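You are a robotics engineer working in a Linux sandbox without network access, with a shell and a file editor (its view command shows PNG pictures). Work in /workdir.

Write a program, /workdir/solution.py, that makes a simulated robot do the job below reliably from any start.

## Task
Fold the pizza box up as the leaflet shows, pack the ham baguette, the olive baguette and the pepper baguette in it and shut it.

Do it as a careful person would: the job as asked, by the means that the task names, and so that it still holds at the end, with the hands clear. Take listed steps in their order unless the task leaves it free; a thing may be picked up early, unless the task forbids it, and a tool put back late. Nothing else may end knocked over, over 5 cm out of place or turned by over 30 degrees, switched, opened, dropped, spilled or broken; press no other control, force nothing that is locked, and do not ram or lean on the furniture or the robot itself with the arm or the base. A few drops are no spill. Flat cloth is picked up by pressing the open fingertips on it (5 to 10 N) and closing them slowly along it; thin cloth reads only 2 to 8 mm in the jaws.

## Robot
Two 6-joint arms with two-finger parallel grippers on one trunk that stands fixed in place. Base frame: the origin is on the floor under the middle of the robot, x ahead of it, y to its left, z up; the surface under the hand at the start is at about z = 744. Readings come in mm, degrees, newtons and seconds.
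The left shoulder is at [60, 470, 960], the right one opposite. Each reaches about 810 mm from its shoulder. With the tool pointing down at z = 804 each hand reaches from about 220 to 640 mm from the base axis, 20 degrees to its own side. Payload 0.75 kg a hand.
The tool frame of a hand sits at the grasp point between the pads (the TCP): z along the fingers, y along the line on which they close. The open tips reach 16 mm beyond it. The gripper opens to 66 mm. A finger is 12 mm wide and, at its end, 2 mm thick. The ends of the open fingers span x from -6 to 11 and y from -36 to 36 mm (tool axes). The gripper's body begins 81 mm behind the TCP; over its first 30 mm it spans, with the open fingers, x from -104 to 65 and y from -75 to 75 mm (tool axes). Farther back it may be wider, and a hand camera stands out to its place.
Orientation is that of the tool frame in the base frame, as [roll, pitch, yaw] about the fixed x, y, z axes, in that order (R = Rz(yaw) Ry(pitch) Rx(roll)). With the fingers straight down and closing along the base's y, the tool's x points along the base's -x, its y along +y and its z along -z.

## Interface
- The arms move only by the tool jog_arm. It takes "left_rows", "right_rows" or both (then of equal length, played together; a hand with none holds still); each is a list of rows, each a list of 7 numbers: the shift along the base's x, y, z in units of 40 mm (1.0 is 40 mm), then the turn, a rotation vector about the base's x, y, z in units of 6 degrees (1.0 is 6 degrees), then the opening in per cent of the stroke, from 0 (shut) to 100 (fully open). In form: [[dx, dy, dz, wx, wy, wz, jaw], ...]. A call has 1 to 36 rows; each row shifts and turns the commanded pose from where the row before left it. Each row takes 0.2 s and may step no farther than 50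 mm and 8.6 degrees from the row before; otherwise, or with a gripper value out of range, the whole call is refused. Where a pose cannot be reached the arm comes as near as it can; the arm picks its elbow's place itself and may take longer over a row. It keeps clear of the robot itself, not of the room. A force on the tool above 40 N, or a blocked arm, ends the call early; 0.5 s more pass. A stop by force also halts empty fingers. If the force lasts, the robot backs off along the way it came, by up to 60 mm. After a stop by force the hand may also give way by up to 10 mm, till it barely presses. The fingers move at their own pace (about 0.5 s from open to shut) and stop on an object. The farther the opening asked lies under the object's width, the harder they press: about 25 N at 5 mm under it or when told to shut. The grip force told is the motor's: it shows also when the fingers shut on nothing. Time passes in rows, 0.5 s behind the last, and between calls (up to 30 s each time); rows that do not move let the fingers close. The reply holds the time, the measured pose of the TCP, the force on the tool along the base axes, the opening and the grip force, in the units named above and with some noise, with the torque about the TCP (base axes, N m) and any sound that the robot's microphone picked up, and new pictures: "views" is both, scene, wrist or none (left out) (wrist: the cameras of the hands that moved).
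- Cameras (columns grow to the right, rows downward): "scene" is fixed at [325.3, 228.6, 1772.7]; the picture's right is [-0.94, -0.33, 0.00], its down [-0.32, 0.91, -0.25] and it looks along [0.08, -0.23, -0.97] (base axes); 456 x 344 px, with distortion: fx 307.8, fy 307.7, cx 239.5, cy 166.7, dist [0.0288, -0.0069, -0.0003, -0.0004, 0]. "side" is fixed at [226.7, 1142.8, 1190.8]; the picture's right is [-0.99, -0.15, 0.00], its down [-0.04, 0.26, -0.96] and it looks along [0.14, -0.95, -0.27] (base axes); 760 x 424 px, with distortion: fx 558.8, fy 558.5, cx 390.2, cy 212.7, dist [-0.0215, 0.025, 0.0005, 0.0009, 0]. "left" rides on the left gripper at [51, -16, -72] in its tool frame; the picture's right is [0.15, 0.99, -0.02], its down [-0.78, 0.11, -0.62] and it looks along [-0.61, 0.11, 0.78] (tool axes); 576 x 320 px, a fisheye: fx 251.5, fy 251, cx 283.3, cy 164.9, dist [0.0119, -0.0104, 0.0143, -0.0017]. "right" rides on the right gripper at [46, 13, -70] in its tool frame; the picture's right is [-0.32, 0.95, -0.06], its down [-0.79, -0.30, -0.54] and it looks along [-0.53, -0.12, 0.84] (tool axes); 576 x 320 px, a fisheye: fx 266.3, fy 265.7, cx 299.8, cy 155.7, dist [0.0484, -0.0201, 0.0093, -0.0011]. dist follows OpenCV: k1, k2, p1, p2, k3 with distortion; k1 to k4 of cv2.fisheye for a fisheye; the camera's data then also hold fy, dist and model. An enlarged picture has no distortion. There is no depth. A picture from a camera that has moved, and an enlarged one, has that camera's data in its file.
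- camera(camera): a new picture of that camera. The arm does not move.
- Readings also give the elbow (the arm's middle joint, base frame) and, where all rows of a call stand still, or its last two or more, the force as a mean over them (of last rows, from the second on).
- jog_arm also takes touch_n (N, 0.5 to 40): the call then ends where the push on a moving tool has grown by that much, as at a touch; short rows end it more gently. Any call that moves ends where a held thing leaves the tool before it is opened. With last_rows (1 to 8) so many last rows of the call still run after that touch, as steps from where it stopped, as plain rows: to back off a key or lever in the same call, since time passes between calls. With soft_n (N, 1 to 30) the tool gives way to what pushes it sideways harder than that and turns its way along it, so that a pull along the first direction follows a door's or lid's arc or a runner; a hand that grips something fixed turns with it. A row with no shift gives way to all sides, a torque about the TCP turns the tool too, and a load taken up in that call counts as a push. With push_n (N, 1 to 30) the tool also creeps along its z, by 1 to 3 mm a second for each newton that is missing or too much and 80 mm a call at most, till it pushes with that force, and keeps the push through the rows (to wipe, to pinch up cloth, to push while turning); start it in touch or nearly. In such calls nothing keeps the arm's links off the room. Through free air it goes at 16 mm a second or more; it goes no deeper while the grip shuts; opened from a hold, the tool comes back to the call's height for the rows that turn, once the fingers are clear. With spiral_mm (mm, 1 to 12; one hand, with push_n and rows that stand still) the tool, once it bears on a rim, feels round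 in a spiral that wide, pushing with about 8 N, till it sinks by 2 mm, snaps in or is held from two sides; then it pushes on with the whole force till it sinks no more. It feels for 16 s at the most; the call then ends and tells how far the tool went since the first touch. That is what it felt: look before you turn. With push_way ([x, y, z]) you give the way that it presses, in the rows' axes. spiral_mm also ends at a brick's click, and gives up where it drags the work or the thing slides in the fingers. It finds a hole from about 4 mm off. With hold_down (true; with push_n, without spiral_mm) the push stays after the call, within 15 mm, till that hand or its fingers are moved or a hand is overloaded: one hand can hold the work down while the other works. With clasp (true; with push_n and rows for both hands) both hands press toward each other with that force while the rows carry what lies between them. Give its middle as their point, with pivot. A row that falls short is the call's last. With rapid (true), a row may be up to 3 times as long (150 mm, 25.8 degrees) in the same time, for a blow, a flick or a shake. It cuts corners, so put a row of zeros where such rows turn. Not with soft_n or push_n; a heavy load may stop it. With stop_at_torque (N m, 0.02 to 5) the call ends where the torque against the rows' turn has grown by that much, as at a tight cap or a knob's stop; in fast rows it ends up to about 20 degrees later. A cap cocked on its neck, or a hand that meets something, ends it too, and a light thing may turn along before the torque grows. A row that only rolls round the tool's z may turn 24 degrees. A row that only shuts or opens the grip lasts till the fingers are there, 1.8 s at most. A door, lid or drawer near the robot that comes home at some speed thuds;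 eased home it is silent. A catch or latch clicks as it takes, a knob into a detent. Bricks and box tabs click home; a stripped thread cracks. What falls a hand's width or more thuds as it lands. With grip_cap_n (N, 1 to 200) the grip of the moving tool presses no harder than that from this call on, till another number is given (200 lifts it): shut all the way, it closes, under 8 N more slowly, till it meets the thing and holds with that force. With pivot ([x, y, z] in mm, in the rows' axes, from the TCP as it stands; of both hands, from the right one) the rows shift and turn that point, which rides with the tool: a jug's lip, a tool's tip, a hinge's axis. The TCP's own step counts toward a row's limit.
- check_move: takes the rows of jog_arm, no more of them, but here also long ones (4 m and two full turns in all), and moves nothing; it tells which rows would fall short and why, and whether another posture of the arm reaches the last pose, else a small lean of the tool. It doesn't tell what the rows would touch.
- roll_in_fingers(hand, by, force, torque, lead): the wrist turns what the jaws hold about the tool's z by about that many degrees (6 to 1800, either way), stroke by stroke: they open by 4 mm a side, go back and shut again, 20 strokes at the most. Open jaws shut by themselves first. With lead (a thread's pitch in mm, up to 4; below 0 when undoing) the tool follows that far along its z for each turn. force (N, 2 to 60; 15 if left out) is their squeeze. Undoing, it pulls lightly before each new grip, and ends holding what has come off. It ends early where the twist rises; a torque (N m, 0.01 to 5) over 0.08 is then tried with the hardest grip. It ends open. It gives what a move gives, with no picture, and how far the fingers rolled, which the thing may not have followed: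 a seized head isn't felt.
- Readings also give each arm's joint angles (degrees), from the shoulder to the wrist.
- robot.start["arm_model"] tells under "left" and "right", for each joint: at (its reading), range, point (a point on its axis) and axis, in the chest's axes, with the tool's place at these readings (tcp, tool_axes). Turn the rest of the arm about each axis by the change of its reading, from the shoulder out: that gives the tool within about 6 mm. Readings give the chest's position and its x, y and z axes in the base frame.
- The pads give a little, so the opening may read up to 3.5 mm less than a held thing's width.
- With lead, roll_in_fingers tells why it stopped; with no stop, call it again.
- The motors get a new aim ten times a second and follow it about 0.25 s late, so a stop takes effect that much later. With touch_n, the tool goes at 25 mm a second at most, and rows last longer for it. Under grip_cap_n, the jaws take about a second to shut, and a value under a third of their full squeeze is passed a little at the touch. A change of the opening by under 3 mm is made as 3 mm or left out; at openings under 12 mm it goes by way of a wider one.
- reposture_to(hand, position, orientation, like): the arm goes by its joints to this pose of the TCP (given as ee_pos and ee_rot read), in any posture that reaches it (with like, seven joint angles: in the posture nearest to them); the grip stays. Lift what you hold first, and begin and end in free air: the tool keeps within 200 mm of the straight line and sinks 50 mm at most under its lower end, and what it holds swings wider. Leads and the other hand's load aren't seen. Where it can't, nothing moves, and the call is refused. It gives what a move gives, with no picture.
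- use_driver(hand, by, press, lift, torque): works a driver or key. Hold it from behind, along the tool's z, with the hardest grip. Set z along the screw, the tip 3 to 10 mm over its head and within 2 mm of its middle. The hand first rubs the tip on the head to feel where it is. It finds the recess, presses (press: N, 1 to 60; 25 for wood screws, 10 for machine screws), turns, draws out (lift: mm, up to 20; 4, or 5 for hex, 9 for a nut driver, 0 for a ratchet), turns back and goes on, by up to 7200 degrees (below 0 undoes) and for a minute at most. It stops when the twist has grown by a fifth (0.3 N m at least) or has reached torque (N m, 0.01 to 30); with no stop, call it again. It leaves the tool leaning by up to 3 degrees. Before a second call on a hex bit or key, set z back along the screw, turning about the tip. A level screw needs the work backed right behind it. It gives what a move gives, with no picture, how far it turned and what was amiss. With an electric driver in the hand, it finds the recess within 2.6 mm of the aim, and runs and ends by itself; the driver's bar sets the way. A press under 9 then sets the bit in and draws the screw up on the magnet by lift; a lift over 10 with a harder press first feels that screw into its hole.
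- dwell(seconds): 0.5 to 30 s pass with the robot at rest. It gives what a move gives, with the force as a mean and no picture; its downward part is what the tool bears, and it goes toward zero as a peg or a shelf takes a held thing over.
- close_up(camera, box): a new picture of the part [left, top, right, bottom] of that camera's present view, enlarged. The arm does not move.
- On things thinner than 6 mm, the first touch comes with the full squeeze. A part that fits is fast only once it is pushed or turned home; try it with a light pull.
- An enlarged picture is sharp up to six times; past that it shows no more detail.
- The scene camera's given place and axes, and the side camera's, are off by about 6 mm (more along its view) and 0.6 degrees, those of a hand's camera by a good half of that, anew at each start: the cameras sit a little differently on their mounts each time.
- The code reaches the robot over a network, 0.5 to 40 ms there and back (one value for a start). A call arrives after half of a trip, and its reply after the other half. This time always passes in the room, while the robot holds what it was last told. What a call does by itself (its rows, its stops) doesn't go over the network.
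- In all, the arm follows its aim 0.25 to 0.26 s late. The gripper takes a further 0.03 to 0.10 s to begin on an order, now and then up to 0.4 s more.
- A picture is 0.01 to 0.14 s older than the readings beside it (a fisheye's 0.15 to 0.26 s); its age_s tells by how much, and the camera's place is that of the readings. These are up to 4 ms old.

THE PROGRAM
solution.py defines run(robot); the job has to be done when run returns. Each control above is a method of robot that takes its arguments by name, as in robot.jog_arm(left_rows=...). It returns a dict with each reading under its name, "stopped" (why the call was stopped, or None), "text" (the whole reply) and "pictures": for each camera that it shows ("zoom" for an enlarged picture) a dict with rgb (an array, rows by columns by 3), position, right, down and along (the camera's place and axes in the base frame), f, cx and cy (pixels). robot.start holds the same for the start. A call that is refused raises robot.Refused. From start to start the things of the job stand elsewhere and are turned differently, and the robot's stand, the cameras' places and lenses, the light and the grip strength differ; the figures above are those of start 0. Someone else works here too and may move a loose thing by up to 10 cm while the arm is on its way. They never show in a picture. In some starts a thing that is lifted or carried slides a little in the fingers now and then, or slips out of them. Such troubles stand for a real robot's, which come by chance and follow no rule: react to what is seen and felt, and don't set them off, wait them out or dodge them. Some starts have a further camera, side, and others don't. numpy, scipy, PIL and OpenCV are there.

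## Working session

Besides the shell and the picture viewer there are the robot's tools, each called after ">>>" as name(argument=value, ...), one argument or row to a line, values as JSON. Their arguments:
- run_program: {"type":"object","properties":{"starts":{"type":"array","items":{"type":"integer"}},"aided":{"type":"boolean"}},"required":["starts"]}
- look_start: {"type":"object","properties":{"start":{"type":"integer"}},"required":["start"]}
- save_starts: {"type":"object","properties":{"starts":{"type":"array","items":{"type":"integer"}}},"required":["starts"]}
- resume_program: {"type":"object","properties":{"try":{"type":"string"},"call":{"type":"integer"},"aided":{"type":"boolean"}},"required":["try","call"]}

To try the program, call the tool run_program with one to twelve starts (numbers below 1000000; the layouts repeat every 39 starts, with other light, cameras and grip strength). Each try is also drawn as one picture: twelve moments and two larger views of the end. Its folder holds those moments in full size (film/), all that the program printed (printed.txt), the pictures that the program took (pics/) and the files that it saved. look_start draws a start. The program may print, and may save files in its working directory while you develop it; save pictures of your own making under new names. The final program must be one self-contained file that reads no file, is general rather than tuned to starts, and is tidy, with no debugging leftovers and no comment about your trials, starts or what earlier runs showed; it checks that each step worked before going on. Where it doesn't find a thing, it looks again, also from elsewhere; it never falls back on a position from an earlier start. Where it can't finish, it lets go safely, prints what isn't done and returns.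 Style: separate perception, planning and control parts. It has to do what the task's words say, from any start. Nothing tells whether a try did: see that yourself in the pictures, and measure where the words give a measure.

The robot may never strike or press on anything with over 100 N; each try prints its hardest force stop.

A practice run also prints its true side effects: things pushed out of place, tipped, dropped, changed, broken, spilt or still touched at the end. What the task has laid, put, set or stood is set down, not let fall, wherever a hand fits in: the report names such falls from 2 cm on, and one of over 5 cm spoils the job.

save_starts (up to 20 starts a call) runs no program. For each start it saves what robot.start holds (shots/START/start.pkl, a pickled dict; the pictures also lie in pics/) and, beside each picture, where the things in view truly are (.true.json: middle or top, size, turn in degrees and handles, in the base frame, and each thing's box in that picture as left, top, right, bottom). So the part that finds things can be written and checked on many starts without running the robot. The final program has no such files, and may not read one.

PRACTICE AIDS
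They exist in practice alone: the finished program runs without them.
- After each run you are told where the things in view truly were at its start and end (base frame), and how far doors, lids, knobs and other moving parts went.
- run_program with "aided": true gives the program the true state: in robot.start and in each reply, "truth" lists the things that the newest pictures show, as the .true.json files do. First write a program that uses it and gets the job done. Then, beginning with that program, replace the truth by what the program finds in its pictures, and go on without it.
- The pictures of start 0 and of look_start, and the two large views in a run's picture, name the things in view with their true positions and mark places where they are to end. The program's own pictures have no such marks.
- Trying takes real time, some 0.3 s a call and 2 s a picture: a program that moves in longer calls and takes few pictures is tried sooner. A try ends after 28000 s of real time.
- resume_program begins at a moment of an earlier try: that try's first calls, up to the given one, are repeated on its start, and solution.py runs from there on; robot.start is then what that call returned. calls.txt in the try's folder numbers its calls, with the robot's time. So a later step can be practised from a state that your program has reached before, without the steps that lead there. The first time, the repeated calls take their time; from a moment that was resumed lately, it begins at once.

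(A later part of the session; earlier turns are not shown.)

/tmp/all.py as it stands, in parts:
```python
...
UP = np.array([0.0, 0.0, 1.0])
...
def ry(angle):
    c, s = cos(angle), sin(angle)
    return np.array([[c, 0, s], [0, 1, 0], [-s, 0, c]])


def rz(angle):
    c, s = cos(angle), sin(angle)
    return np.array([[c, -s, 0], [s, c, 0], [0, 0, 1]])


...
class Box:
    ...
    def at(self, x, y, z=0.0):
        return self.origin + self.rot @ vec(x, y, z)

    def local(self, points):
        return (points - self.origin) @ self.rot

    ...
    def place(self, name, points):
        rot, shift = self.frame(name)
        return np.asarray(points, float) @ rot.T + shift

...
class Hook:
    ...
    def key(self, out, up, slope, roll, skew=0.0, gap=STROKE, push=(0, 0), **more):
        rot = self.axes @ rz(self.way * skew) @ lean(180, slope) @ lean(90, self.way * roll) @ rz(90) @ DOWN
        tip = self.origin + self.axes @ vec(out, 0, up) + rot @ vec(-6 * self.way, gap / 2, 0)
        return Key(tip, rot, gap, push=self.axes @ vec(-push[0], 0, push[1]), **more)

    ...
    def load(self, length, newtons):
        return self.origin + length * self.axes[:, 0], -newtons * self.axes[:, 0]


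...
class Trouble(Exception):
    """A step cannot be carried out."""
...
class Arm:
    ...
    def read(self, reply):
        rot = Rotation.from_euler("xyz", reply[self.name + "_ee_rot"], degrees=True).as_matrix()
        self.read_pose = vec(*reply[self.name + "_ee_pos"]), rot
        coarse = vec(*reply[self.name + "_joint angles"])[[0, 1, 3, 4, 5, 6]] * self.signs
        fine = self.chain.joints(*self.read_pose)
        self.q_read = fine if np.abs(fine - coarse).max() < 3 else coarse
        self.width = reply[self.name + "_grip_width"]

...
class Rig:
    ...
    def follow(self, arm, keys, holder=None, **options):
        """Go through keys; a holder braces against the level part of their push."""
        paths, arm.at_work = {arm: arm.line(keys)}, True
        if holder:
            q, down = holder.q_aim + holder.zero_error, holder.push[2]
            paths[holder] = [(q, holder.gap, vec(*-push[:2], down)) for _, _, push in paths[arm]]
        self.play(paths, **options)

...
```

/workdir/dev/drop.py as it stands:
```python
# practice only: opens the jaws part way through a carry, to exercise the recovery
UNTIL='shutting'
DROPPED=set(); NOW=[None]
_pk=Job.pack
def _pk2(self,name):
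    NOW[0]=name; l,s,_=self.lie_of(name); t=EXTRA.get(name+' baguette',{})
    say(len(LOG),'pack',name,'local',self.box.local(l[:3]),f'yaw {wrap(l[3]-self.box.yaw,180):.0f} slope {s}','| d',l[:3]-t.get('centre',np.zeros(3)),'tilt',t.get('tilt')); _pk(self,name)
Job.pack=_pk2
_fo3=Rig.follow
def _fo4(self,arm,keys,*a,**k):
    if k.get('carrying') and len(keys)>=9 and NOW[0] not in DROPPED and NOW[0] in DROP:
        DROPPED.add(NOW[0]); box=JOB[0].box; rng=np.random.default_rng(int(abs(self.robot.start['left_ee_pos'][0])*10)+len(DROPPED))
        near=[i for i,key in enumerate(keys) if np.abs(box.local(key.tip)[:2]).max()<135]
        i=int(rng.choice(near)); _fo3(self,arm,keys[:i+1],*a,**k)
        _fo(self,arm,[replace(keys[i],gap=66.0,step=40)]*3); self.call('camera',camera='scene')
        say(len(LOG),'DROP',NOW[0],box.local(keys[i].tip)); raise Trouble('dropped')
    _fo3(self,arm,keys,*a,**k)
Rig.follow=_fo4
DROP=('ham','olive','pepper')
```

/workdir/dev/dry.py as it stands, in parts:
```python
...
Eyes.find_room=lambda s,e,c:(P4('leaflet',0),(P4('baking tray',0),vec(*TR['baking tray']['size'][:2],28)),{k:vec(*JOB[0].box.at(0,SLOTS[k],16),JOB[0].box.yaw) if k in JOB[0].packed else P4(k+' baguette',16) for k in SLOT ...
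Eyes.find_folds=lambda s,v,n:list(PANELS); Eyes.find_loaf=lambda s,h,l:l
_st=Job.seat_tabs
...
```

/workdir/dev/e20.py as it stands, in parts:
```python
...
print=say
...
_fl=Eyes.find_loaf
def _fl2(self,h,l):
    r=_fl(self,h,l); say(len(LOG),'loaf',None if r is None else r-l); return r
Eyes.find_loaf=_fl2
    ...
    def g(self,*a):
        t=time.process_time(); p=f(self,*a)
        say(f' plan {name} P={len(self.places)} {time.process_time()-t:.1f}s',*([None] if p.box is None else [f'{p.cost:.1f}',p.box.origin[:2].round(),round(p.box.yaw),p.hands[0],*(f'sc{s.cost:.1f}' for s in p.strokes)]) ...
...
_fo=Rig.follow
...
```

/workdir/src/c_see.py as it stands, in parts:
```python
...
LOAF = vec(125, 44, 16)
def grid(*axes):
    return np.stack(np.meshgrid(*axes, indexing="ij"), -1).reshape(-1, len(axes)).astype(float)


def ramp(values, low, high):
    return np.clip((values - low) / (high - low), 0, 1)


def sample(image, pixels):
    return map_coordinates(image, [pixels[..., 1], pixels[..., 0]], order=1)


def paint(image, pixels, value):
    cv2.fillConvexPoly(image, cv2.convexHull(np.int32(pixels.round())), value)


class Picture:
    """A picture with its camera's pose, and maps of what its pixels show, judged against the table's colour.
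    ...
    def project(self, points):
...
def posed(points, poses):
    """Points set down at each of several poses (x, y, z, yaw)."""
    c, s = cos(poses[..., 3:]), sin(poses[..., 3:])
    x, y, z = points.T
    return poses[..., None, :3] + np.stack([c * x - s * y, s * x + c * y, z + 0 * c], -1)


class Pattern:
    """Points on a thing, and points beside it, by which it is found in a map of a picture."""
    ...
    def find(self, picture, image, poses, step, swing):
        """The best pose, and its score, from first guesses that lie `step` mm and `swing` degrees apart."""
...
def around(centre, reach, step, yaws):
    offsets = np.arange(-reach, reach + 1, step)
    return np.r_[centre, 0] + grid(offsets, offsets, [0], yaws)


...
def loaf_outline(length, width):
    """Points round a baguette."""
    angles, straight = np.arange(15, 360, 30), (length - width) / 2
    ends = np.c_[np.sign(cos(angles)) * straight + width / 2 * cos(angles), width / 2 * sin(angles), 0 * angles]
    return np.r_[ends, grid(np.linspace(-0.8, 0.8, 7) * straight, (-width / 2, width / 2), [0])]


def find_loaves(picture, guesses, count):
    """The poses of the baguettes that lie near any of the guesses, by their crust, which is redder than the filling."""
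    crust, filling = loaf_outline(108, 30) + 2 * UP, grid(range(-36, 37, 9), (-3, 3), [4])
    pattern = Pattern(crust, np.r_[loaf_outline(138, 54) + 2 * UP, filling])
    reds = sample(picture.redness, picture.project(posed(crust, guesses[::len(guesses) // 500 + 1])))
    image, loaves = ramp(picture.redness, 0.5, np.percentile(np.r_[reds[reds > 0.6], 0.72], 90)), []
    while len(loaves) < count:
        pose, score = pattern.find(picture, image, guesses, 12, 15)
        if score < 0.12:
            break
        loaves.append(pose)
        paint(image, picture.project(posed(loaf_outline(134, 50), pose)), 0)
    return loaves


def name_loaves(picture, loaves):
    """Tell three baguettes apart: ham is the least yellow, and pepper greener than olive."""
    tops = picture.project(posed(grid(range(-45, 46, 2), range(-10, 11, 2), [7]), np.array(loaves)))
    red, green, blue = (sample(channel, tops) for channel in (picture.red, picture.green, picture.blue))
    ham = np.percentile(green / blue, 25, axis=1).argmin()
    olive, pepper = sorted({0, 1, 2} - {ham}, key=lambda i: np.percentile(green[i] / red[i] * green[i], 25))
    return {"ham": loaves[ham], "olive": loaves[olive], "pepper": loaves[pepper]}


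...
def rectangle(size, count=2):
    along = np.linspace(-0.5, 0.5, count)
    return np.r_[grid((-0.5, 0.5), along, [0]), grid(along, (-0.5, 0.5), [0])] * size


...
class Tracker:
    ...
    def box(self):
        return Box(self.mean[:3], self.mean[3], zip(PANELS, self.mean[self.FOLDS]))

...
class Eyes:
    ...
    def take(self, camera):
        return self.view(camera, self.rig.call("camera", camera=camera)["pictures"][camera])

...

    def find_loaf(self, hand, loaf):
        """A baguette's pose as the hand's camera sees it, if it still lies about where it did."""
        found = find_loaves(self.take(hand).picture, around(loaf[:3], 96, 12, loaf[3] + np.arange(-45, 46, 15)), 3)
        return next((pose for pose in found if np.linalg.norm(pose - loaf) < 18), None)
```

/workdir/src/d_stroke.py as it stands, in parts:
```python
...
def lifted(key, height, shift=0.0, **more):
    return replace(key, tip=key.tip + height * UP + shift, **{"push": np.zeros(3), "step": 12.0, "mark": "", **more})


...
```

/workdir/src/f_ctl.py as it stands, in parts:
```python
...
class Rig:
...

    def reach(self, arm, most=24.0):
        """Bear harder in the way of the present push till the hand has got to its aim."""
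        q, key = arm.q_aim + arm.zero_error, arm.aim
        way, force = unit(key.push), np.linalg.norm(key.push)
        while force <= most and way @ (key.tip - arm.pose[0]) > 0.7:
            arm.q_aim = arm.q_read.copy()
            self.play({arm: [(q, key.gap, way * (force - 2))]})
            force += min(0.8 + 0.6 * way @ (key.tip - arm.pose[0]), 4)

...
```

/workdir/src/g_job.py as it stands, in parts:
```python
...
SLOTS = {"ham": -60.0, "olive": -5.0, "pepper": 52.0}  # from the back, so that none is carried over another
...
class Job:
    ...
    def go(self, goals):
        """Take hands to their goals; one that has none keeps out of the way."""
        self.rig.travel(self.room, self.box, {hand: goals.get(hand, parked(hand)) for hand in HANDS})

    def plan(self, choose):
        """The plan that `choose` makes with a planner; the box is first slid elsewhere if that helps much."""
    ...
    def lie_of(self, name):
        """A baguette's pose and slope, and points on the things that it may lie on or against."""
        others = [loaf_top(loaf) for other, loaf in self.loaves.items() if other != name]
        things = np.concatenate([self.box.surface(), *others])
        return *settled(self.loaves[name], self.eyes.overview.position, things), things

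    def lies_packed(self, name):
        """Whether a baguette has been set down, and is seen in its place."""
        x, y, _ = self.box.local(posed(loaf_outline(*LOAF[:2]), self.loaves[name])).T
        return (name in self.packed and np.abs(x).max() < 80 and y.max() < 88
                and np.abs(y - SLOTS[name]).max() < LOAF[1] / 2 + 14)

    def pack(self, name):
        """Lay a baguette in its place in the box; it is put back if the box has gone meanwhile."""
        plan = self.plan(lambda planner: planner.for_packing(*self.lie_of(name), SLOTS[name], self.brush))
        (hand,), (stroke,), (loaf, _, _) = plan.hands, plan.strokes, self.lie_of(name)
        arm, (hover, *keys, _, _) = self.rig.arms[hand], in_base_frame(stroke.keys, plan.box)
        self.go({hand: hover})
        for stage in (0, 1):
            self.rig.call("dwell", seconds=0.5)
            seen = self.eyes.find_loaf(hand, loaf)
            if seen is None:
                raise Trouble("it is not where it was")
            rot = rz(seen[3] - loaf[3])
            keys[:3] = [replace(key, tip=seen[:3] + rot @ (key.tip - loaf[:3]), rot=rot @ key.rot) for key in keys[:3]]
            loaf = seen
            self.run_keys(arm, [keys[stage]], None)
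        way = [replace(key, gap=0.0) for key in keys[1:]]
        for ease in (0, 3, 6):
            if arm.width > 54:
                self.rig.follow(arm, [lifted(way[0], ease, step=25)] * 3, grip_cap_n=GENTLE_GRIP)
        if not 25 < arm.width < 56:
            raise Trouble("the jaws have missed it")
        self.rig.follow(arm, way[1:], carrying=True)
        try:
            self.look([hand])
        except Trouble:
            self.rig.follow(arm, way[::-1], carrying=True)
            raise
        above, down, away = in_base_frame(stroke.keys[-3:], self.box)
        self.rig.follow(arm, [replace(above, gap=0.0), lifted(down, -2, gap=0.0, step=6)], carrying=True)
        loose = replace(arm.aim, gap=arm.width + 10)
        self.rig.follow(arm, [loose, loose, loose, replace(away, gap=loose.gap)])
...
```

View /tmp/m.png

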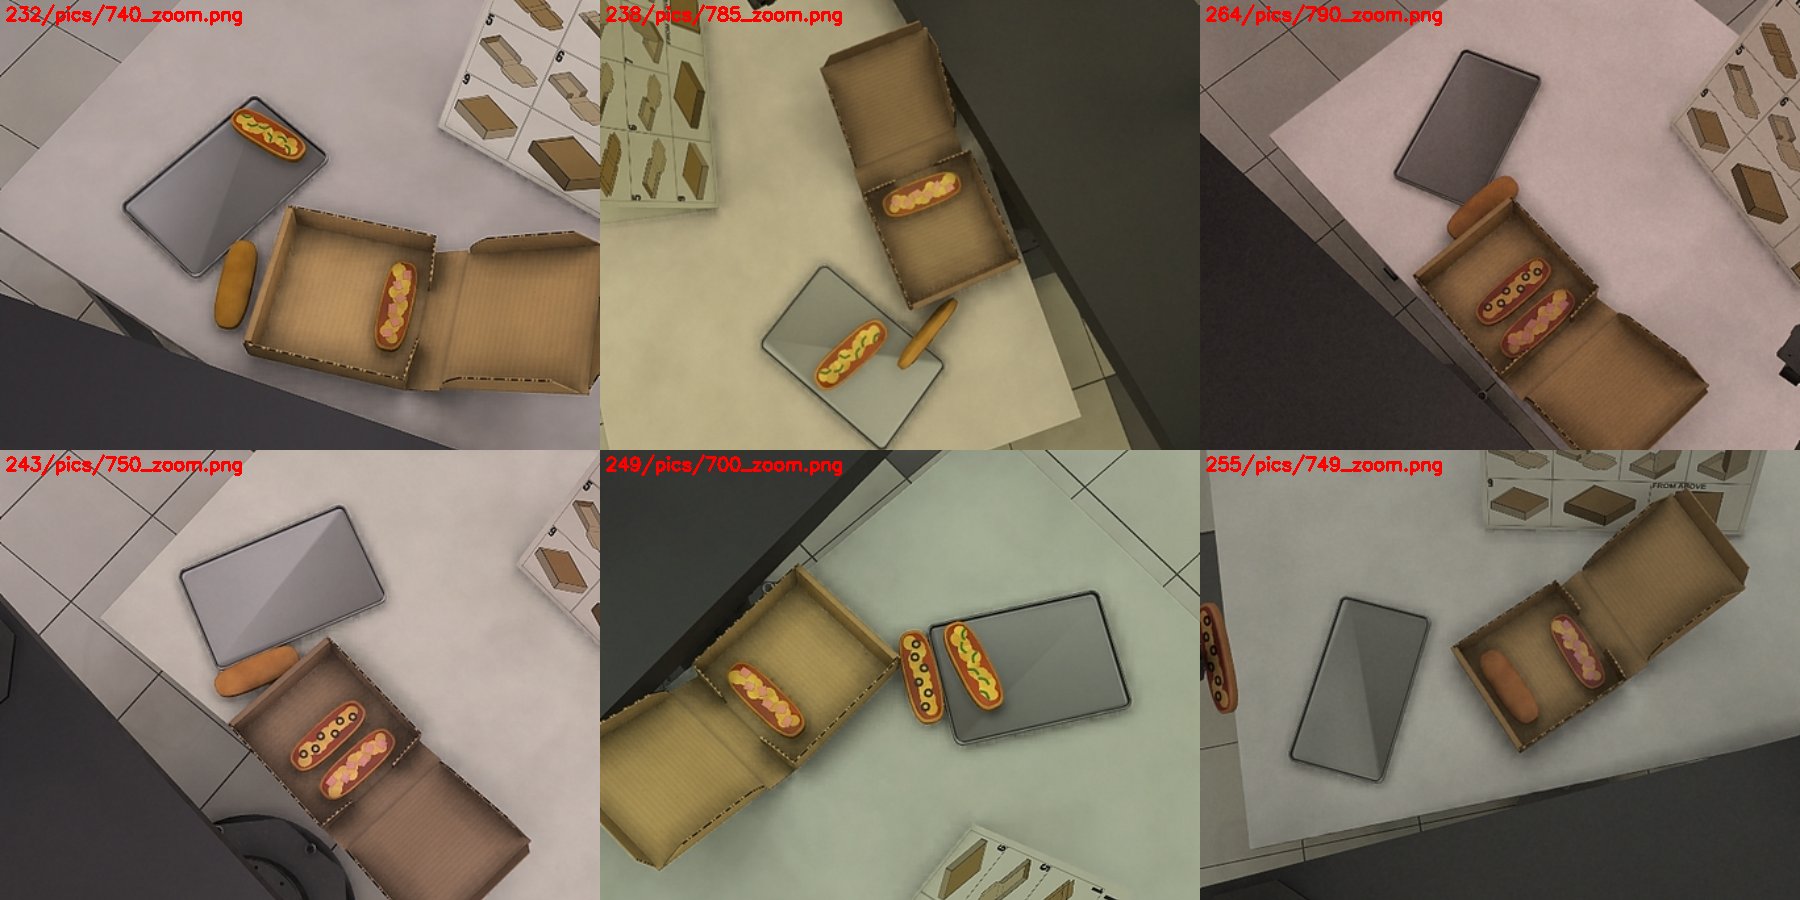

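```bash
cd /workdir && sed -n 1,88p src/c_see.py; cat > dev/tup.py <<'E'
from dev.load import *
import json,glob,os
ims=[]
for s in (232,238,264,243,246,255):
    f=sorted(glob.glob(f'/workdir/runs/071_start{s}/pics/*_zoom.png'))[-1]
    d=json.load(open(f[:-3]+'json')); d['rgb']=cv2.imread(f)[...,::-1]; p=Picture(d)
    im=cv2.applyColorMap((np.clip((p.redness-.3)/.6,0,1)*255).astype('uint8'),cv2.COLORMAP_JET)
    im=cv2.resize(im,(600,int(600*im.shape[0]/im.shape[1]))); im=cv2.copyMakeBorder(im[:450],0,max(0,450-im.shape[0]),0,0,0); ims.append(im)
    for i,v in enumerate(np.arange(.3,.91,.1)):
        c=cv2.applyColorMap(np.uint8([[min(255,(v-.3)/.6*255)]]),cv2.COLORMAP_JET)[0,0].tolist(); cv2.rectangle(im,(i*40,430),(i*40+40,450),c,-1); cv2.putText(im,f'{v:.1f}',(i*40+4,446),0,.5,(255,255,255),1)
cv2.imwrite('/tmp/m.png',np.vstack([np.hstack(ims[:3]),np.hstack(ims[3:])]))
E
./py dev/tup.py
```

```text
# ======================================================================================
# Perception: pictures, and the things on the table
# ======================================================================================

TABLE_HEIGHT = 742.0
LEAFLET = vec(420, 193, 265)
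TRAY = vec(161, 261, 28)
LOAF = vec(125, 44, 16)


def grid(*axes):
    return np.stack(np.meshgrid(*axes, indexing="ij"), -1).reshape(-1, len(axes)).astype(float)


def ramp(values, low, high):
    return np.clip((values - low) / (high - low), 0, 1)


def sample(image, pixels):
    return map_coordinates(image, [pixels[..., 1], pixels[..., 0]], order=1)


def paint(image, pixels, value):
    cv2.fillConvexPoly(image, cv2.convexHull(np.int32(pixels.round())), value)


class Picture:
    """A picture with its camera's pose, and maps of what its pixels show, judged against the table's colour.

    Warmth is 0 for the table and 1 for the card; the food is redder. Dark pixels are none of the three.
    """

    def __init__(self, data, white=None, card=0.42):
        self.position, self.axes = vec(*data["position"]), np.c_[data["right"], data["down"], data["along"]]
        self.focal, self.centre = vec(data["f"], data.get("fy", data["f"])), vec(data["cx"], data["cy"])
        self.fisheye, self.dist = data.get("model") == "fisheye", data.get("dist", np.zeros(5))
        rgb = cv2.GaussianBlur(np.float32(data["rgb"]), (0, 0), 0.7)
        self.white, self.card = self.table_colour(rgb) if white is None else white, card
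        self.red, self.green, self.blue = np.moveaxis(rgb / self.white + 0.06, -1, 0)
        self.warmth = np.log(self.red / self.blue) / card
        lit = ramp(self.red, 0.26, 0.34)
        self.tan = ramp(self.warmth, 0.33, 0.67) * lit
        self.clear = ramp(self.warmth, 0.67, 0.33) * ramp(self.red, 0.42, 0.52)
        self.redness = np.log(self.red / self.green) / card * lit

    def table_colour(self, rgb):
        pixels = self.project(grid(range(250, 700, 10), range(-450, 450, 10), [TABLE_HEIGHT]))
        colours = np.stack([sample(channel, pixels) for channel in np.moveaxis(rgb, -1, 0)], -1)
        blue = colours[:, 2]
        return np.median(colours[blue >= np.percentile(blue[blue > 0], 75)], axis=0)

    def project(self, points):
        local, k = (points - self.position) @ self.axes, self.dist
        radius = np.hypot(local[..., 0], local[..., 1]) + 1e-9
        if self.fisheye:
            r = np.arctan2(radius, local[..., 2])
            r = r * np.polyval([*k[3::-1], 1], np.minimum(r, 1.5) ** 2)
        else:
            r = radius / np.maximum(local[..., 2], 1)
            r = r * np.polyval([k[4], k[1], k[0], 1], np.minimum(r, 1.2) ** 2)
        return self.centre + self.focal * local[..., :2] * (r / radius)[..., None]

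    def scale(self, points):
        """Pixels to a millimetre."""
        return self.focal[0] / np.linalg.norm(points - self.position, axis=-1)

    @cached_property
    def grain(self):
        """Strength and doubled direction of the edges in and round the card, and where they can be told."""
        known = cv2.erode(np.minimum(self.tan + self.clear, 1), np.ones((5, 5)))
        slopes = [np.gradient(cv2.GaussianBlur(image, (0, 0), 0.8)) for image in (np.log(self.red), 0.4 * self.warmth)]
        doubled = sum((x + 1j * y) ** 2 for y, x in slopes)
        doubled *= known * cv2.dilate(self.tan, np.ones((5, 5))) / (np.abs(doubled) + 0.035 ** 2)
        return [cv2.GaussianBlur(part, (0, 0), 1.5) for part in (doubled.real, doubled.imag, known)]

    def across(self, points, tangents, outwards):
        """Where edges lie in the picture, their outward normals there, and the pixels they move a millimetre."""
        pixels = self.project(points)
        rates = self.project(points[:, None] + 0.1 * np.eye(3)) / 0.1 - pixels[:, None] / 0.1
        normals = unit((tangents[:, None] @ rates)[:, 0, ::-1] * (1, -1))
        rates = (rates @ normals[..., None])[..., 0]
        signs = np.sign((rates * outwards).sum(1))[:, None]
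        return pixels, signs * normals, signs * rates


def find_steps(image, inside, outside, pixels, normals, reach, least):
```

View /tmp/m.png

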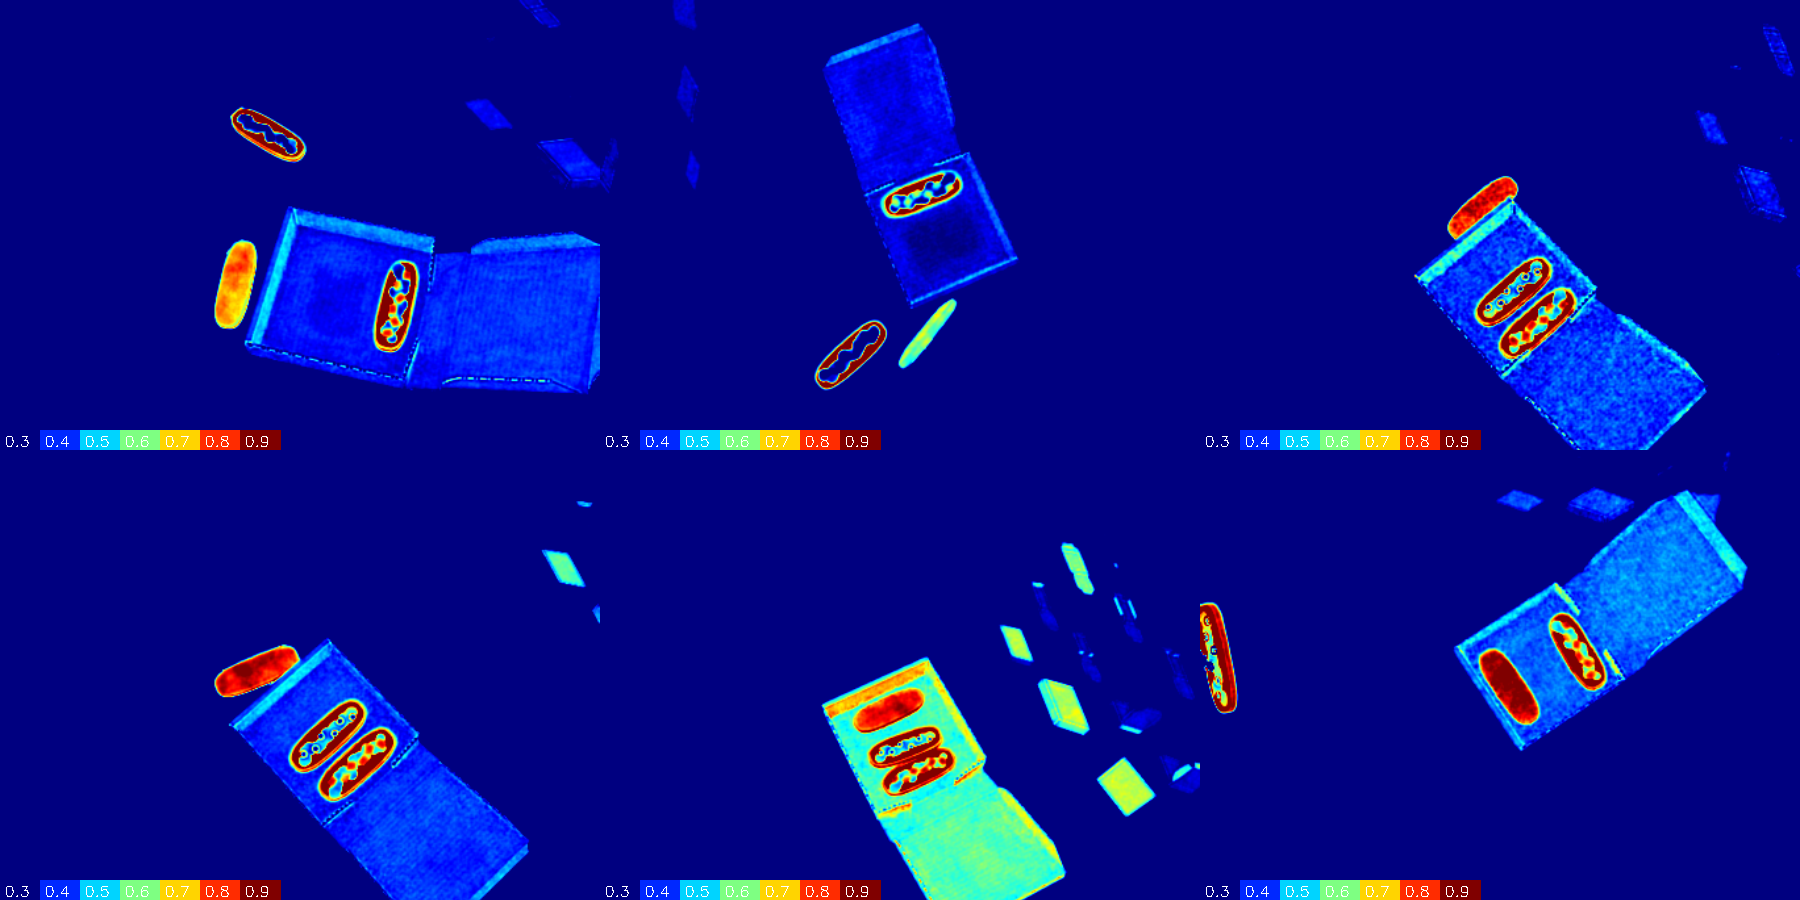

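```bash
cd /workdir && python3 - <<'E'
import re
def sub(f,a,b):
    s=open(f).read(); assert s.count(a)==1,(f,a,s.count(a)); open(f,'w').write(s.replace(a,b))
s=open('src/c_see.py').read()
i=s.index('def find_loaves'); j=s.index('def name_loaves')
s=s[:i]+'''def find_loaves(picture, guesses, count, slope=0):
    """The poses of the baguettes near any of the guesses: by the red sauce round the filling, or else by the crust."""
    parts = loaf_outline(108, 30) + 2 * UP, loaf_outline(138, 54) + 2 * UP, grid(range(-36, 37, 9), (-3, 3), [4])
    rim, beside, filling = (points @ ry(-slope).T for points in parts)
    reds = sample(picture.redness, picture.project(posed(rim, guesses[::len(guesses) // 500 + 1])))
    sauce = np.percentile(np.r_[reds[reds > 0.6], 0.72], 90)
    card = np.median(np.r_[picture.redness[(picture.tan > 0.9) & (picture.redness < 0.65)], 0.4])
    loaves, unclaimed = [], np.ones_like(picture.redness)
    for pattern, span, least in ((Pattern(rim, np.r_[beside, filling]), (0.5, sauce), 0.13),
                                 (Pattern(np.r_[rim, filling], beside), (card + 0.1, card + 0.28), 0.45)):
        while len(loaves) < count:
            pose, score = pattern.find(picture, ramp(picture.redness, *span) * unclaimed, guesses, 12, 15)
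            if score < least:
                break
            loaves.append(pose)
            paint(unclaimed, picture.project(posed(loaf_outline(134, 50), pose)), 0)
    return loaves


'''+s[j:]
open('src/c_see.py','w').write(s)
sub('src/c_see.py','''    def find_loaf(self, hand, loaf):
        """A baguette's pose as the hand's camera sees it, if it still lies about where it did."""
        found = find_loaves(self.take(hand).picture, around(loaf[:3], 96, 12, loaf[3] + np.arange(-45, 46, 15)), 3)
''','''    def find_loaf(self, hand, loaf, slope):
        """A baguette's pose as the hand's camera sees it, if it still lies about where it did."""
        guesses = around(loaf[:3], 96, 12, loaf[3] + np.arange(-45, 46, 15))
        found = find_loaves(self.take(hand).picture, guesses, 3, slope)
''')
f='src/g_job.py'
sub(f,'''        """Whether a baguette has been set down, and is seen in its place."""
        x, y, _ = self.box.local(posed(loaf_outline(*LOAF[:2]), self.loaves[name])).T
        return (name in self.packed and np.abs(x).max() < 80 and y.max() < 88
                and np.abs(y - SLOTS[name]).max() < LOAF[1] / 2 + 14)
''','''        """Whether a baguette lies on the floor of the box, leaving room for the lid's wings and the next ones."""
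        x, y, z = self.box.local(posed(loaf_outline(*LOAF[:2]), self.lie_of(name)[0])).T
        return (np.abs(x).max() < 80 and z.max() < LOAF[2] + 7
                and -100 < y.min() and y.max() < SLOTS[name] + LOAF[1] / 2 + 14)
''')
sub(f,'(loaf, _, _) = plan.hands','(loaf, slope, _) = plan.hands')
sub(f,'find_loaf(hand, loaf)','find_loaf(hand, loaf, slope)')
sub(f,'''        self.go({hand: hover})
''','''        keys[1] = lifted(keys[1], -min(2 * self.misses[name], 4))
        self.go({hand: hover})
''')
sub(f,'''        if not 25 < arm.width < 56:
            raise Trouble("the jaws have missed it")
        self.rig.follow(arm, way[1:], carrying=True)
''','''        self.misses[name] += 1
        self.check_hold(arm)
        self.rig.follow(arm, way[1:], carrying=True)
        self.check_hold(arm)
''')
E
grep -n "def lifted" -A6 src/d_stroke.py; sed -n '/def pack/,/look_round/p' src/g_job.py; grep -h "pack .* tilt 0" runs/071*/out.txt | head -3; for d in runs/071_start{246,261}; do grep -B6 -A1 "held thing left" $d/out.txt | cut -c1-110 | head -18; done
```

```text
109:def lifted(key, height, shift=0.0, **more):
110-    return replace(key, tip=key.tip + height * UP + shift, **{"push": np.zeros(3), "step": 12.0, "mark": "", **more})
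111-
112-
113-def side_strokes(box, side):
114-    """Catch a side wall and bend it well past upright, so that it springs back to standing; its ears splay."""
115-    strokes, rest = [], {side: 88, side + " front ear": -20, side + " back ear": -20}
    def pack(self, name):
        """Lay a baguette in its place in the box; it is put back if the box has gone meanwhile."""
        plan = self.plan(lambda planner: planner.for_packing(*self.lie_of(name), SLOTS[name], self.brush))
        (hand,), (stroke,), (loaf, slope, _) = plan.hands, plan.strokes, self.lie_of(name)
        arm, (hover, *keys, _, _) = self.rig.arms[hand], in_base_frame(stroke.keys, plan.box)
        keys[1] = lifted(keys[1], -min(2 * self.misses[name], 4))
        self.go({hand: hover})
        for stage in (0, 1):
            self.rig.call("dwell", seconds=0.5)
            seen = self.eyes.find_loaf(hand, loaf, slope)
            if seen is None:
                raise Trouble("it is not where it was")
            rot = rz(seen[3] - loaf[3])
            keys[:3] = [replace(key, tip=seen[:3] + rot @ (key.tip - loaf[:3]), rot=rot @ key.rot) for key in keys[:3]]
            loaf = seen
            self.run_keys(arm, [keys[stage]], None)
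        way = [replace(key, gap=0.0) for key in keys[1:]]
        for ease in (0, 3, 6):
            if arm.width > 54:
                self.rig.follow(arm, [lifted(way[0], ease, step=25)] * 3, grip_cap_n=GENTLE_GRIP)
        self.misses[name] += 1
        self.check_hold(arm)
        self.rig.follow(arm, way[1:], carrying=True)
        self.check_hold(arm)
        try:
            self.look([hand])
        except Trouble:
            self.rig.follow(arm, way[::-1], carrying=True)
            raise
        above, down, away = in_base_frame(stroke.keys[-3:], self.box)
        self.rig.follow(arm, [replace(above, gap=0.0), lifted(down, -2, gap=0.0, step=6)], carrying=True)
        loose = replace(arm.aim, gap=arm.width + 10)
        self.rig.follow(arm, [loose, loose, loose, replace(away, gap=loose.gap)])
        self.packed.add(name)
        self.look_round()
        def packing(name):
            return f"packing the {name} baguette", lambda: self.lies_packed(name), lambda: self.pack(name)

        return [("finding the things", lambda: self.surveyed, self.survey),
                folding("raising the sides", side_strokes, ("near", "far"), 80),
                folding("turning the front ears in", ear_strokes, ("near front ear", "far front ear"), 56),
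                folding("raising the front wall", front_strokes, ("front",), 25),
                ("locking the front wall", lambda: self.eyes.tracker.locked,
                 lambda: self.fold(roll_strokes, side_holds, ["inner"])),
                folding("turning the back ears in", ear_strokes, ("near back ear", "far back ear"), 84, light_holds),
                folding("raising the back wall", back_strokes, ("back",), 22),
                folding("turning the wings in", wing_strokes, ("near wing", "far wing"), 47),
                folding("creasing the wings", pinch_strokes, ("near wing", "far wing"), 84),
                folding("turning the flap in", flap_strokes, ("flap",), 38),
                *map(packing, SLOTS),
                ("shutting the box", self.is_shut, self.shut)]

    def achieve(self, name, done, attempt):
        """Try at a step till it is seen to be done; later tries differ from the first ones."""
        upset, self.berth, self.brush = False, 0.0, 0.0
        for self.tries in range(TRIES + 1):
            try:
                if upset:
                    self.recover()
                self.whim, upset = 1.0 * (upset or self.tries > 1), False
                if done():
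                    return
                if self.tries < TRIES:
                    attempt()
            except (Trouble, ValueError, cv2.error, self.rig.robot.Refused) as trouble:
                print(f"Trouble in {name}: {trouble}")
                upset = True
        raise Trouble("it does not come right")

    def give_up(self):
        """Let go and draw back, as far as that can be done."""
        with suppress(Trouble, self.rig.robot.Refused):
            self.rig.let_go(*(arm for arm in self.rig.arms.values() if arm.at_work))
            if self.room:
                self.go({})


def run(robot):
    job = Job(robot)
    steps = job.steps()
    try:
        while steps:
            job.achieve(*steps[0])
            del steps[0]
        print("The box is folded, packed and shut.")
    except Exception as trouble:
        print(f"Not done: {', '.join(name for name, _, _ in steps)} ({trouble}).")
        job.give_up()
523 pack ham local [137.3 181.1  15.9] yaw 58 slope 0 | d [3.4 3.2 1.9] tilt 0
587 pack olive local [ 60.4 221.7  16. ] yaw 65 slope 0 | d [2.4 2.1 2.1] tilt 0
476 pack ham local [ 11.  228.2  15.9] yaw 64 slope 0 | d [-1.9 -3.6 -1.2] tilt 0
  fold near front ear: 78 (2) true 78
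223 see True s195/205 l108/109 r61/62 d 0 2 -2 0 
== 223 locking the front wall
 plan front P=1 0.1s 1.6 [389. -45.] -1 left sc0.0 [ 15. 215.] hold [ 91.5 -60. ] [0.  0.3]
228 see True s185/193 l82/86 r47/51 d 0 2 -1 0 
242 crease t394 box=392,-46,0 Rs=90 Ls=90 Rfe=89 Lfe=89 fw=85 wt=94 iw=12 | -1 -1 -5 w24 g11 p16
  # 247 ['stopped in row 3 (left hand): the held thing left the tool; the commanded pose is now the measured o
250 tabs t408 box=389,-47,-1 fw=90 wt=70 iw=109 | -3 0 -5 w10 g17 p3
--
  fold flap: -1 (36) true -1
  fold far wing: 74 (19) true 71
  fold near wing: 93 (23) true 91
415 see True s192/193 l37/44 r61/71 d 0 3 -2 0 
 plan far wing P=1 0.3s 2.5 [375. -30.] 9 right sc0.0 [ 104. -252.] hold [-25. -33.] [-0.2 -0.4]
420 see True s192/196 l48/51 r84/85 d 0 4 -2 0 
  # 424 ['stopped in row 33 (right hand): the held thing left the tool; the commanded pose is now the measured
  # 426 ['stopped in row 4 (right hand): the held thing left the tool; the commanded pose is now the measured 
427 set t706 box=374,-38,7 bw=50 Lw=160 flap=1 | 2 -1 -1 w12 g4 p0
  fold near wing: 69 (17) true 70
418 see True s161/165 l26/26 r54/71 d -1 -1 -0 -0 lid:-1/3
== 418 creasing the wings
 plan near wing P=1 0.2s 1.2 [408. -73.] -2 right sc0.0 [-104. -257.] hold [-25.   0.] [-0.1 -0.5]
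 plan far wing P=1 0.2s 2.5 [408. -73.] -2 right sc0.0 [ 101. -255.] hold [-25.   0.] [-0.1 -0.5]
423 see True s178/182 l23/23 r86/93 d -1 -1 -0 -0 lid:-2/3
  # 429 ['stopped in row 4 (right hand): the held thing left the tool; the commanded pose is now the measured 
430 set t717 box=410,-72,-1 Rw=160 | -2 -0 -1 w12 g4 p0
--
  fold flap: -2 (45) true 0
  fold far wing: 66 (7) true 71
  fold near wing: 97 (12) true 160
439 see True s174/179 l27/27 r85/95 d -1 -1 0 -0 near wing:97/160
 plan far wing P=1 0.2s 2.4 [407. -72.] -1 right sc0.0 [ 102. -250.] hold [-25.   0.] [-0.1 -0.5]
444 see True s174/180 l23/23 r37/37 d -1 -1 0 -0 near wing:97/160
  # 449 ['stopped in row 3 (right hand): the held thing left the tool; the commanded pose is now the measured 
  # 451 ['stopped in row 4 (right hand): the held thing left the tool; the commanded pose is now the measured 
452 set t754 box=408,-73,-2 lid=1 Lw=166 | 1 -0 -1 w12 g3 p0
```

```bash
cd /workdir && python3 - <<'E'
def sub(f,a,b):
    s=open(f).read(); assert s.count(a)==1,(f,a,s.count(a)); open(f,'w').write(s.replace(a,b))
f='src/g_job.py'
sub(f,'''        keys[1] = lifted(keys[1], -min(2 * self.misses[name], 4))
''','''        keys[1] = lifted(keys[1], -min(2 * self.tries, 4), step=5)  # off the tray it lies lower
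''')
sub(f,'''        self.misses[name] += 1
        self.check_hold(arm)
        self.rig.follow(arm, way[1:], carrying=True)
        self.check_hold(arm)
''','''        self.rig.carry(arm, way[1:])
''')
sub(f,'self.rig.follow(arm, way[::-1], carrying=True)','self.rig.carry(arm, way[::-1])')
sub(f,'self.rig.follow(arm, [replace(above, gap=0.0), lifted(down, -2, gap=0.0, step=6)], carrying=True)','self.rig.carry(arm, [replace(above, gap=0.0), lifted(down, -2, gap=0.0, step=6)])')
sub('src/f_ctl.py','''    def reach(self, arm, most=24.0):''','''    def carry(self, arm, keys):
        """Go through keys with a baguette, as long as it is in the jaws."""
        if not 15 < arm.width < 56:
            raise Trouble("the jaws do not hold it")
        self.follow(arm, keys, carrying=True)

    def reach(self, arm, most=24.0):''')
E
grep -n "misses\|check_hold\|carrying" src/*.py; sed -i 's/Eyes.find_loaf=lambda s,h,l:l/Eyes.find_loaf=lambda s,h,l,*a:l/' dev/dry.py; sed -i 's/def _fl2(self,h,l):/def _fl2(self,h,l,*a):/; s/r=_fl(self,h,l);/r=_fl(self,h,l,*a);/' dev/e20.py
cat > dev/t4th.py <<'E'
from dev.load import *
import json,glob,os,sys
_f=Pattern.find
for run in sorted(sum((glob.glob('/workdir/runs/'+a) for a in sys.argv[1:]),[])):
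    fs=sorted(glob.glob(run+'/pics/*_scene.json'))
    row=[]
    for f in fs[-1:]+fs[-4:-3]:
        n=int(os.path.basename(f).split('_')[0])
        for z in (f[:-5],f'{run}/pics/{n+1:03d}_zoom'):
            if not os.path.exists(z+'.json'): continue
            d=json.load(open(z+'.json')); d['rgb']=cv2.imread(z+'.png')[...,::-1]
            p=Picture(d); g=grid(range(160,760,12),range(-600,600,12),[745+16],range(0,180,15))
            uv=p.project(g[:,:3]); H,W=d['rgb'].shape[:2]; g=g[(uv>0).all(1)&(uv<(W,H)).all(1)]
            out=[]
            def ff(self,*a):
                r=_f(self,*a); out.append((r[1],(self.weights>0).sum()>30)); return r
            Pattern.find=ff; find_loaves(p,g,4); Pattern.find=_f
            row.append(' '.join('c'*int(c)+f'{s:.2f}'[1:] for s,c in out[2:]))
    print(run[-3:],' | '.join(row),flush=True)
E
timeout 560 ./py dev/t4th.py '071*' '070_start310'
```

```text
src/f_ctl.py:150:    def play(self, paths, free=False, carrying=False, **options):
src/f_ctl.py:169:                if carrying or stops > 12 or "held thing" not in stopped:
src/f_ctl.py:189:        self.follow(arm, keys, carrying=True)
310 .18 .03 c.07 | .19 .01 c.06 | .18 .03 c.07 | .19 .01 c.05
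232 .08 c.85 c.03 | .10 c.91 c.03 | .08 c.86 c.02 | .10 c.91 c.03
236 .32 .06 c.19 | .31 .04 c.17 | .17 .17 | .16 .09 c.18
238 .07 c.36 | .06 c.47 c.03 | .08 c.36 | .06 c.47 c.02
240 .53 .07 c.50 | .52 .07 c.54 | .11 c.48 c.45
243 .22 .02 c.14 | .21 .02 c.07 | .22 .02 c.13 | .21 .02 c.07
246 .19 .15 | .26 .15 | .17 .12 c.03
249 .47 .02 c.05 | .49 .02 c.07 | .48 .02 c.05 | .48 .02 c.06
252 .48 .04 c.07 | .48 .04 c.12 | .46 .03 c.06 | .46 .04 c.10
255 .29 .15 | .28 .15 | .27 .15 | .26 .17
258 .50 .05 c.32 | .52 .06 c.37 | .53 .05 c.32 | .54 .05 c.36
261 .47 .09 c.19 | .48 .06 c.16 | .17 .02 c.02
264 .14 .26 | .13 c.83 c.11 | .15 .26 | .13 c.84 c.12
```

```bash
cd /workdir && python3 - <<'E'
s=open('src/c_see.py').read()
i=s.index('def find_loaves'); j=s.index('def name_loaves')
s=s[:i]+'''def find_loaves(picture, guesses, count, slope=0):
    """The poses of the baguettes that lie near any of the guesses.

    They show by the red sauce round the filling, faintly where one lies under another; an upset one by its crust.
    """
    parts = loaf_outline(108, 30) + 2 * UP, loaf_outline(138, 54) + 2 * UP, grid(range(-36, 37, 9), (-3, 3), [4])
    rim, beside, filling = (points @ ry(-slope).T for points in parts)
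    reds = sample(picture.redness, picture.project(posed(rim, guesses[::len(guesses) // 500 + 1])))
    reddest = np.percentile(np.r_[reds[reds > 0.6], 0.72], 90)
    card = np.median(np.r_[picture.redness[(picture.tan > 0.9) & (picture.redness < 0.65)], 0.4])
    sauce = Pattern(rim, np.r_[beside, filling]), ramp(picture.redness, 0.5, reddest)
    crust = Pattern(np.r_[rim, filling], beside), ramp(picture.redness, card + 0.1, card + 0.28)
    loaves, unclaimed = [], np.ones_like(picture.redness)
    for pattern, image, least in ((*sauce, 0.33), (*crust, 0.65), (*sauce, 0.14)):
        while len(loaves) < count:
            pose, score = pattern.find(picture, image * unclaimed, guesses, 12, 15)
            if score < least:
                break
            loaves.append(pose)
            paint(unclaimed, picture.project(posed(loaf_outline(134, 50), pose)), 0)
    return loaves


'''+s[j:]
open('src/c_see.py','w').write(s)
E
timeout 570 ./py dev/t4th.py '071*' '070_start310'
```

```text
310 .18 c.34 .18 .03 | .19 c.32 .19 .01 | .18 c.32 .18 .03 | .19 c.32 .19 .01
232 .08 c.85 c.03 .01 | .10 c.91 c.03 .00 | .08 c.86 c.02 .00 | .10 c.91 c.03 .00
236 .32 c.80 c.19 .06 | .31 c.92 c.17 .04 | .17 c.73 c.20 .06 | .16 c.71 c.10 .03
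238 .07 c.36 .07 | .06 c.47 .06 | .08 c.36 .08 | .06 c.47 .06
240 .53 .07 c.50 .07 | .52 .07 c.54 .07 | .11 c.48 .11
243 .22 c.92 c.14 .02 | .21 c.94 c.07 .02 | .22 c.92 c.13 .02 | .21 c.94 c.07 .02
246 .19 c.66 c.16 .14 | .26 c.78 c.17 .15 | .17 c.22 .17 .12
249 .47 .02 c.05 .02 | .49 .02 c.07 .02 | .48 .02 c.05 .02 | .48 .02 c.06 .02
252 .48 .04 c.07 .04 | .48 .04 c.12 .04 | .46 .03 c.06 .03 | .46 .04 c.10 .04
255 .29 c.89 c.39 .15 | .28 c.90 c.40 .15 | .27 c.87 c.39 .15 | .26 c.89 c.31 .17
258 .50 .05 c.32 .05 | .52 .06 c.37 .06 | .53 .05 c.32 .05 | .54 .05 c.36 .05
261 .47 .09 c.19 .09 | .48 .06 c.16 .06 | .17 c.31 .17 .02
264 .14 c.82 c.12 .04 | .13 c.83 c.11 .02 | .15 c.81 c.09 .04 | .13 c.84 c.12 .03
```

```bash
cd /workdir && python3 - <<'E'
s=open('dev/drop.py').read()
s=s.replace("UNTIL='shutting'\n","")
a=s.index("        near=[i for"); b=s.index("        _fo(self,arm,[replace(keys[i]")
s=s[:a]+'''        if NOW[0]=='ham' or rng.random()<.35: i=int(rng.choice([i for i,key in enumerate(keys) if not 68<box.local(key.tip)[1]<120]))
        else:
            keys=[*keys,replace(keys[-1],tip=box.at(rng.uniform(-30,30),SLOTS[NOW[0]]-rng.uniform(15,55),69),rot=rz(rng.uniform(-45,45))@keys[-1].rot)]; i=len(keys)-1
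        _fo3(self,arm,keys[:i+1],*a,**k)
'''+s[b:]
open('dev/drop.py','w').write(s)
E
./mk dev/e20.py dev/drop.py && S=12 T=22 ./dry; awk 'length>120{print FILENAME": "FNR}' src/*.py
```

```text
== 465 packing the pepper baguette
465 pack pepper local [  1.3 364.1  16. ] yaw 69 slope 0 | d [0.  0.  2.1] tilt 0
 plan for_packing P=1 0.2s 2.9 [356. -52.] -15 left sc1.5
471 end t661  | 0 0 0 w44 g0 p0
472 end t666  | 0 0 0 w44 g0 p0
474 DROP pepper [-8.8 23.4 69. ]
Trouble in packing the pepper baguette: dropped
479 pack pepper local [  1.3 364.1  16. ] yaw 69 slope 0 | d [0.  0.  2.1] tilt 0
 plan for_packing P=1 0.3s 3.1 [356. -52.] -15 left sc1.8
485 end t685  | 0 0 0 w44 g0 p0
486 end t690  | 0 0 0 w44 g0 p0
490 end t693  | 0 0 0 w44 g0 p0
== 493 shutting the box
 plan in_turn P=1 0.0s 3.3 [356. -52.] -15 left sc0.0 sc1.0 sc0.0
 plan in_turn P=1175 6.1s 3.4 [356. -52.] -6 left sc0.0 sc0.5 sc0.0
501 over t710  | 0 0 0 w66 g0 p0
507 over t722  | 0 0 0 w66 g0 p2
510 over t731  | 0 0 0 w60 g0 p0
511 over t735  | 0 0 0 w66 g0 p0
517 set t744  | 0 0 0 w63 g0 p6
The box is folded, packed and shut.
dry end 12 542 calls 776 s; cpu 88
```

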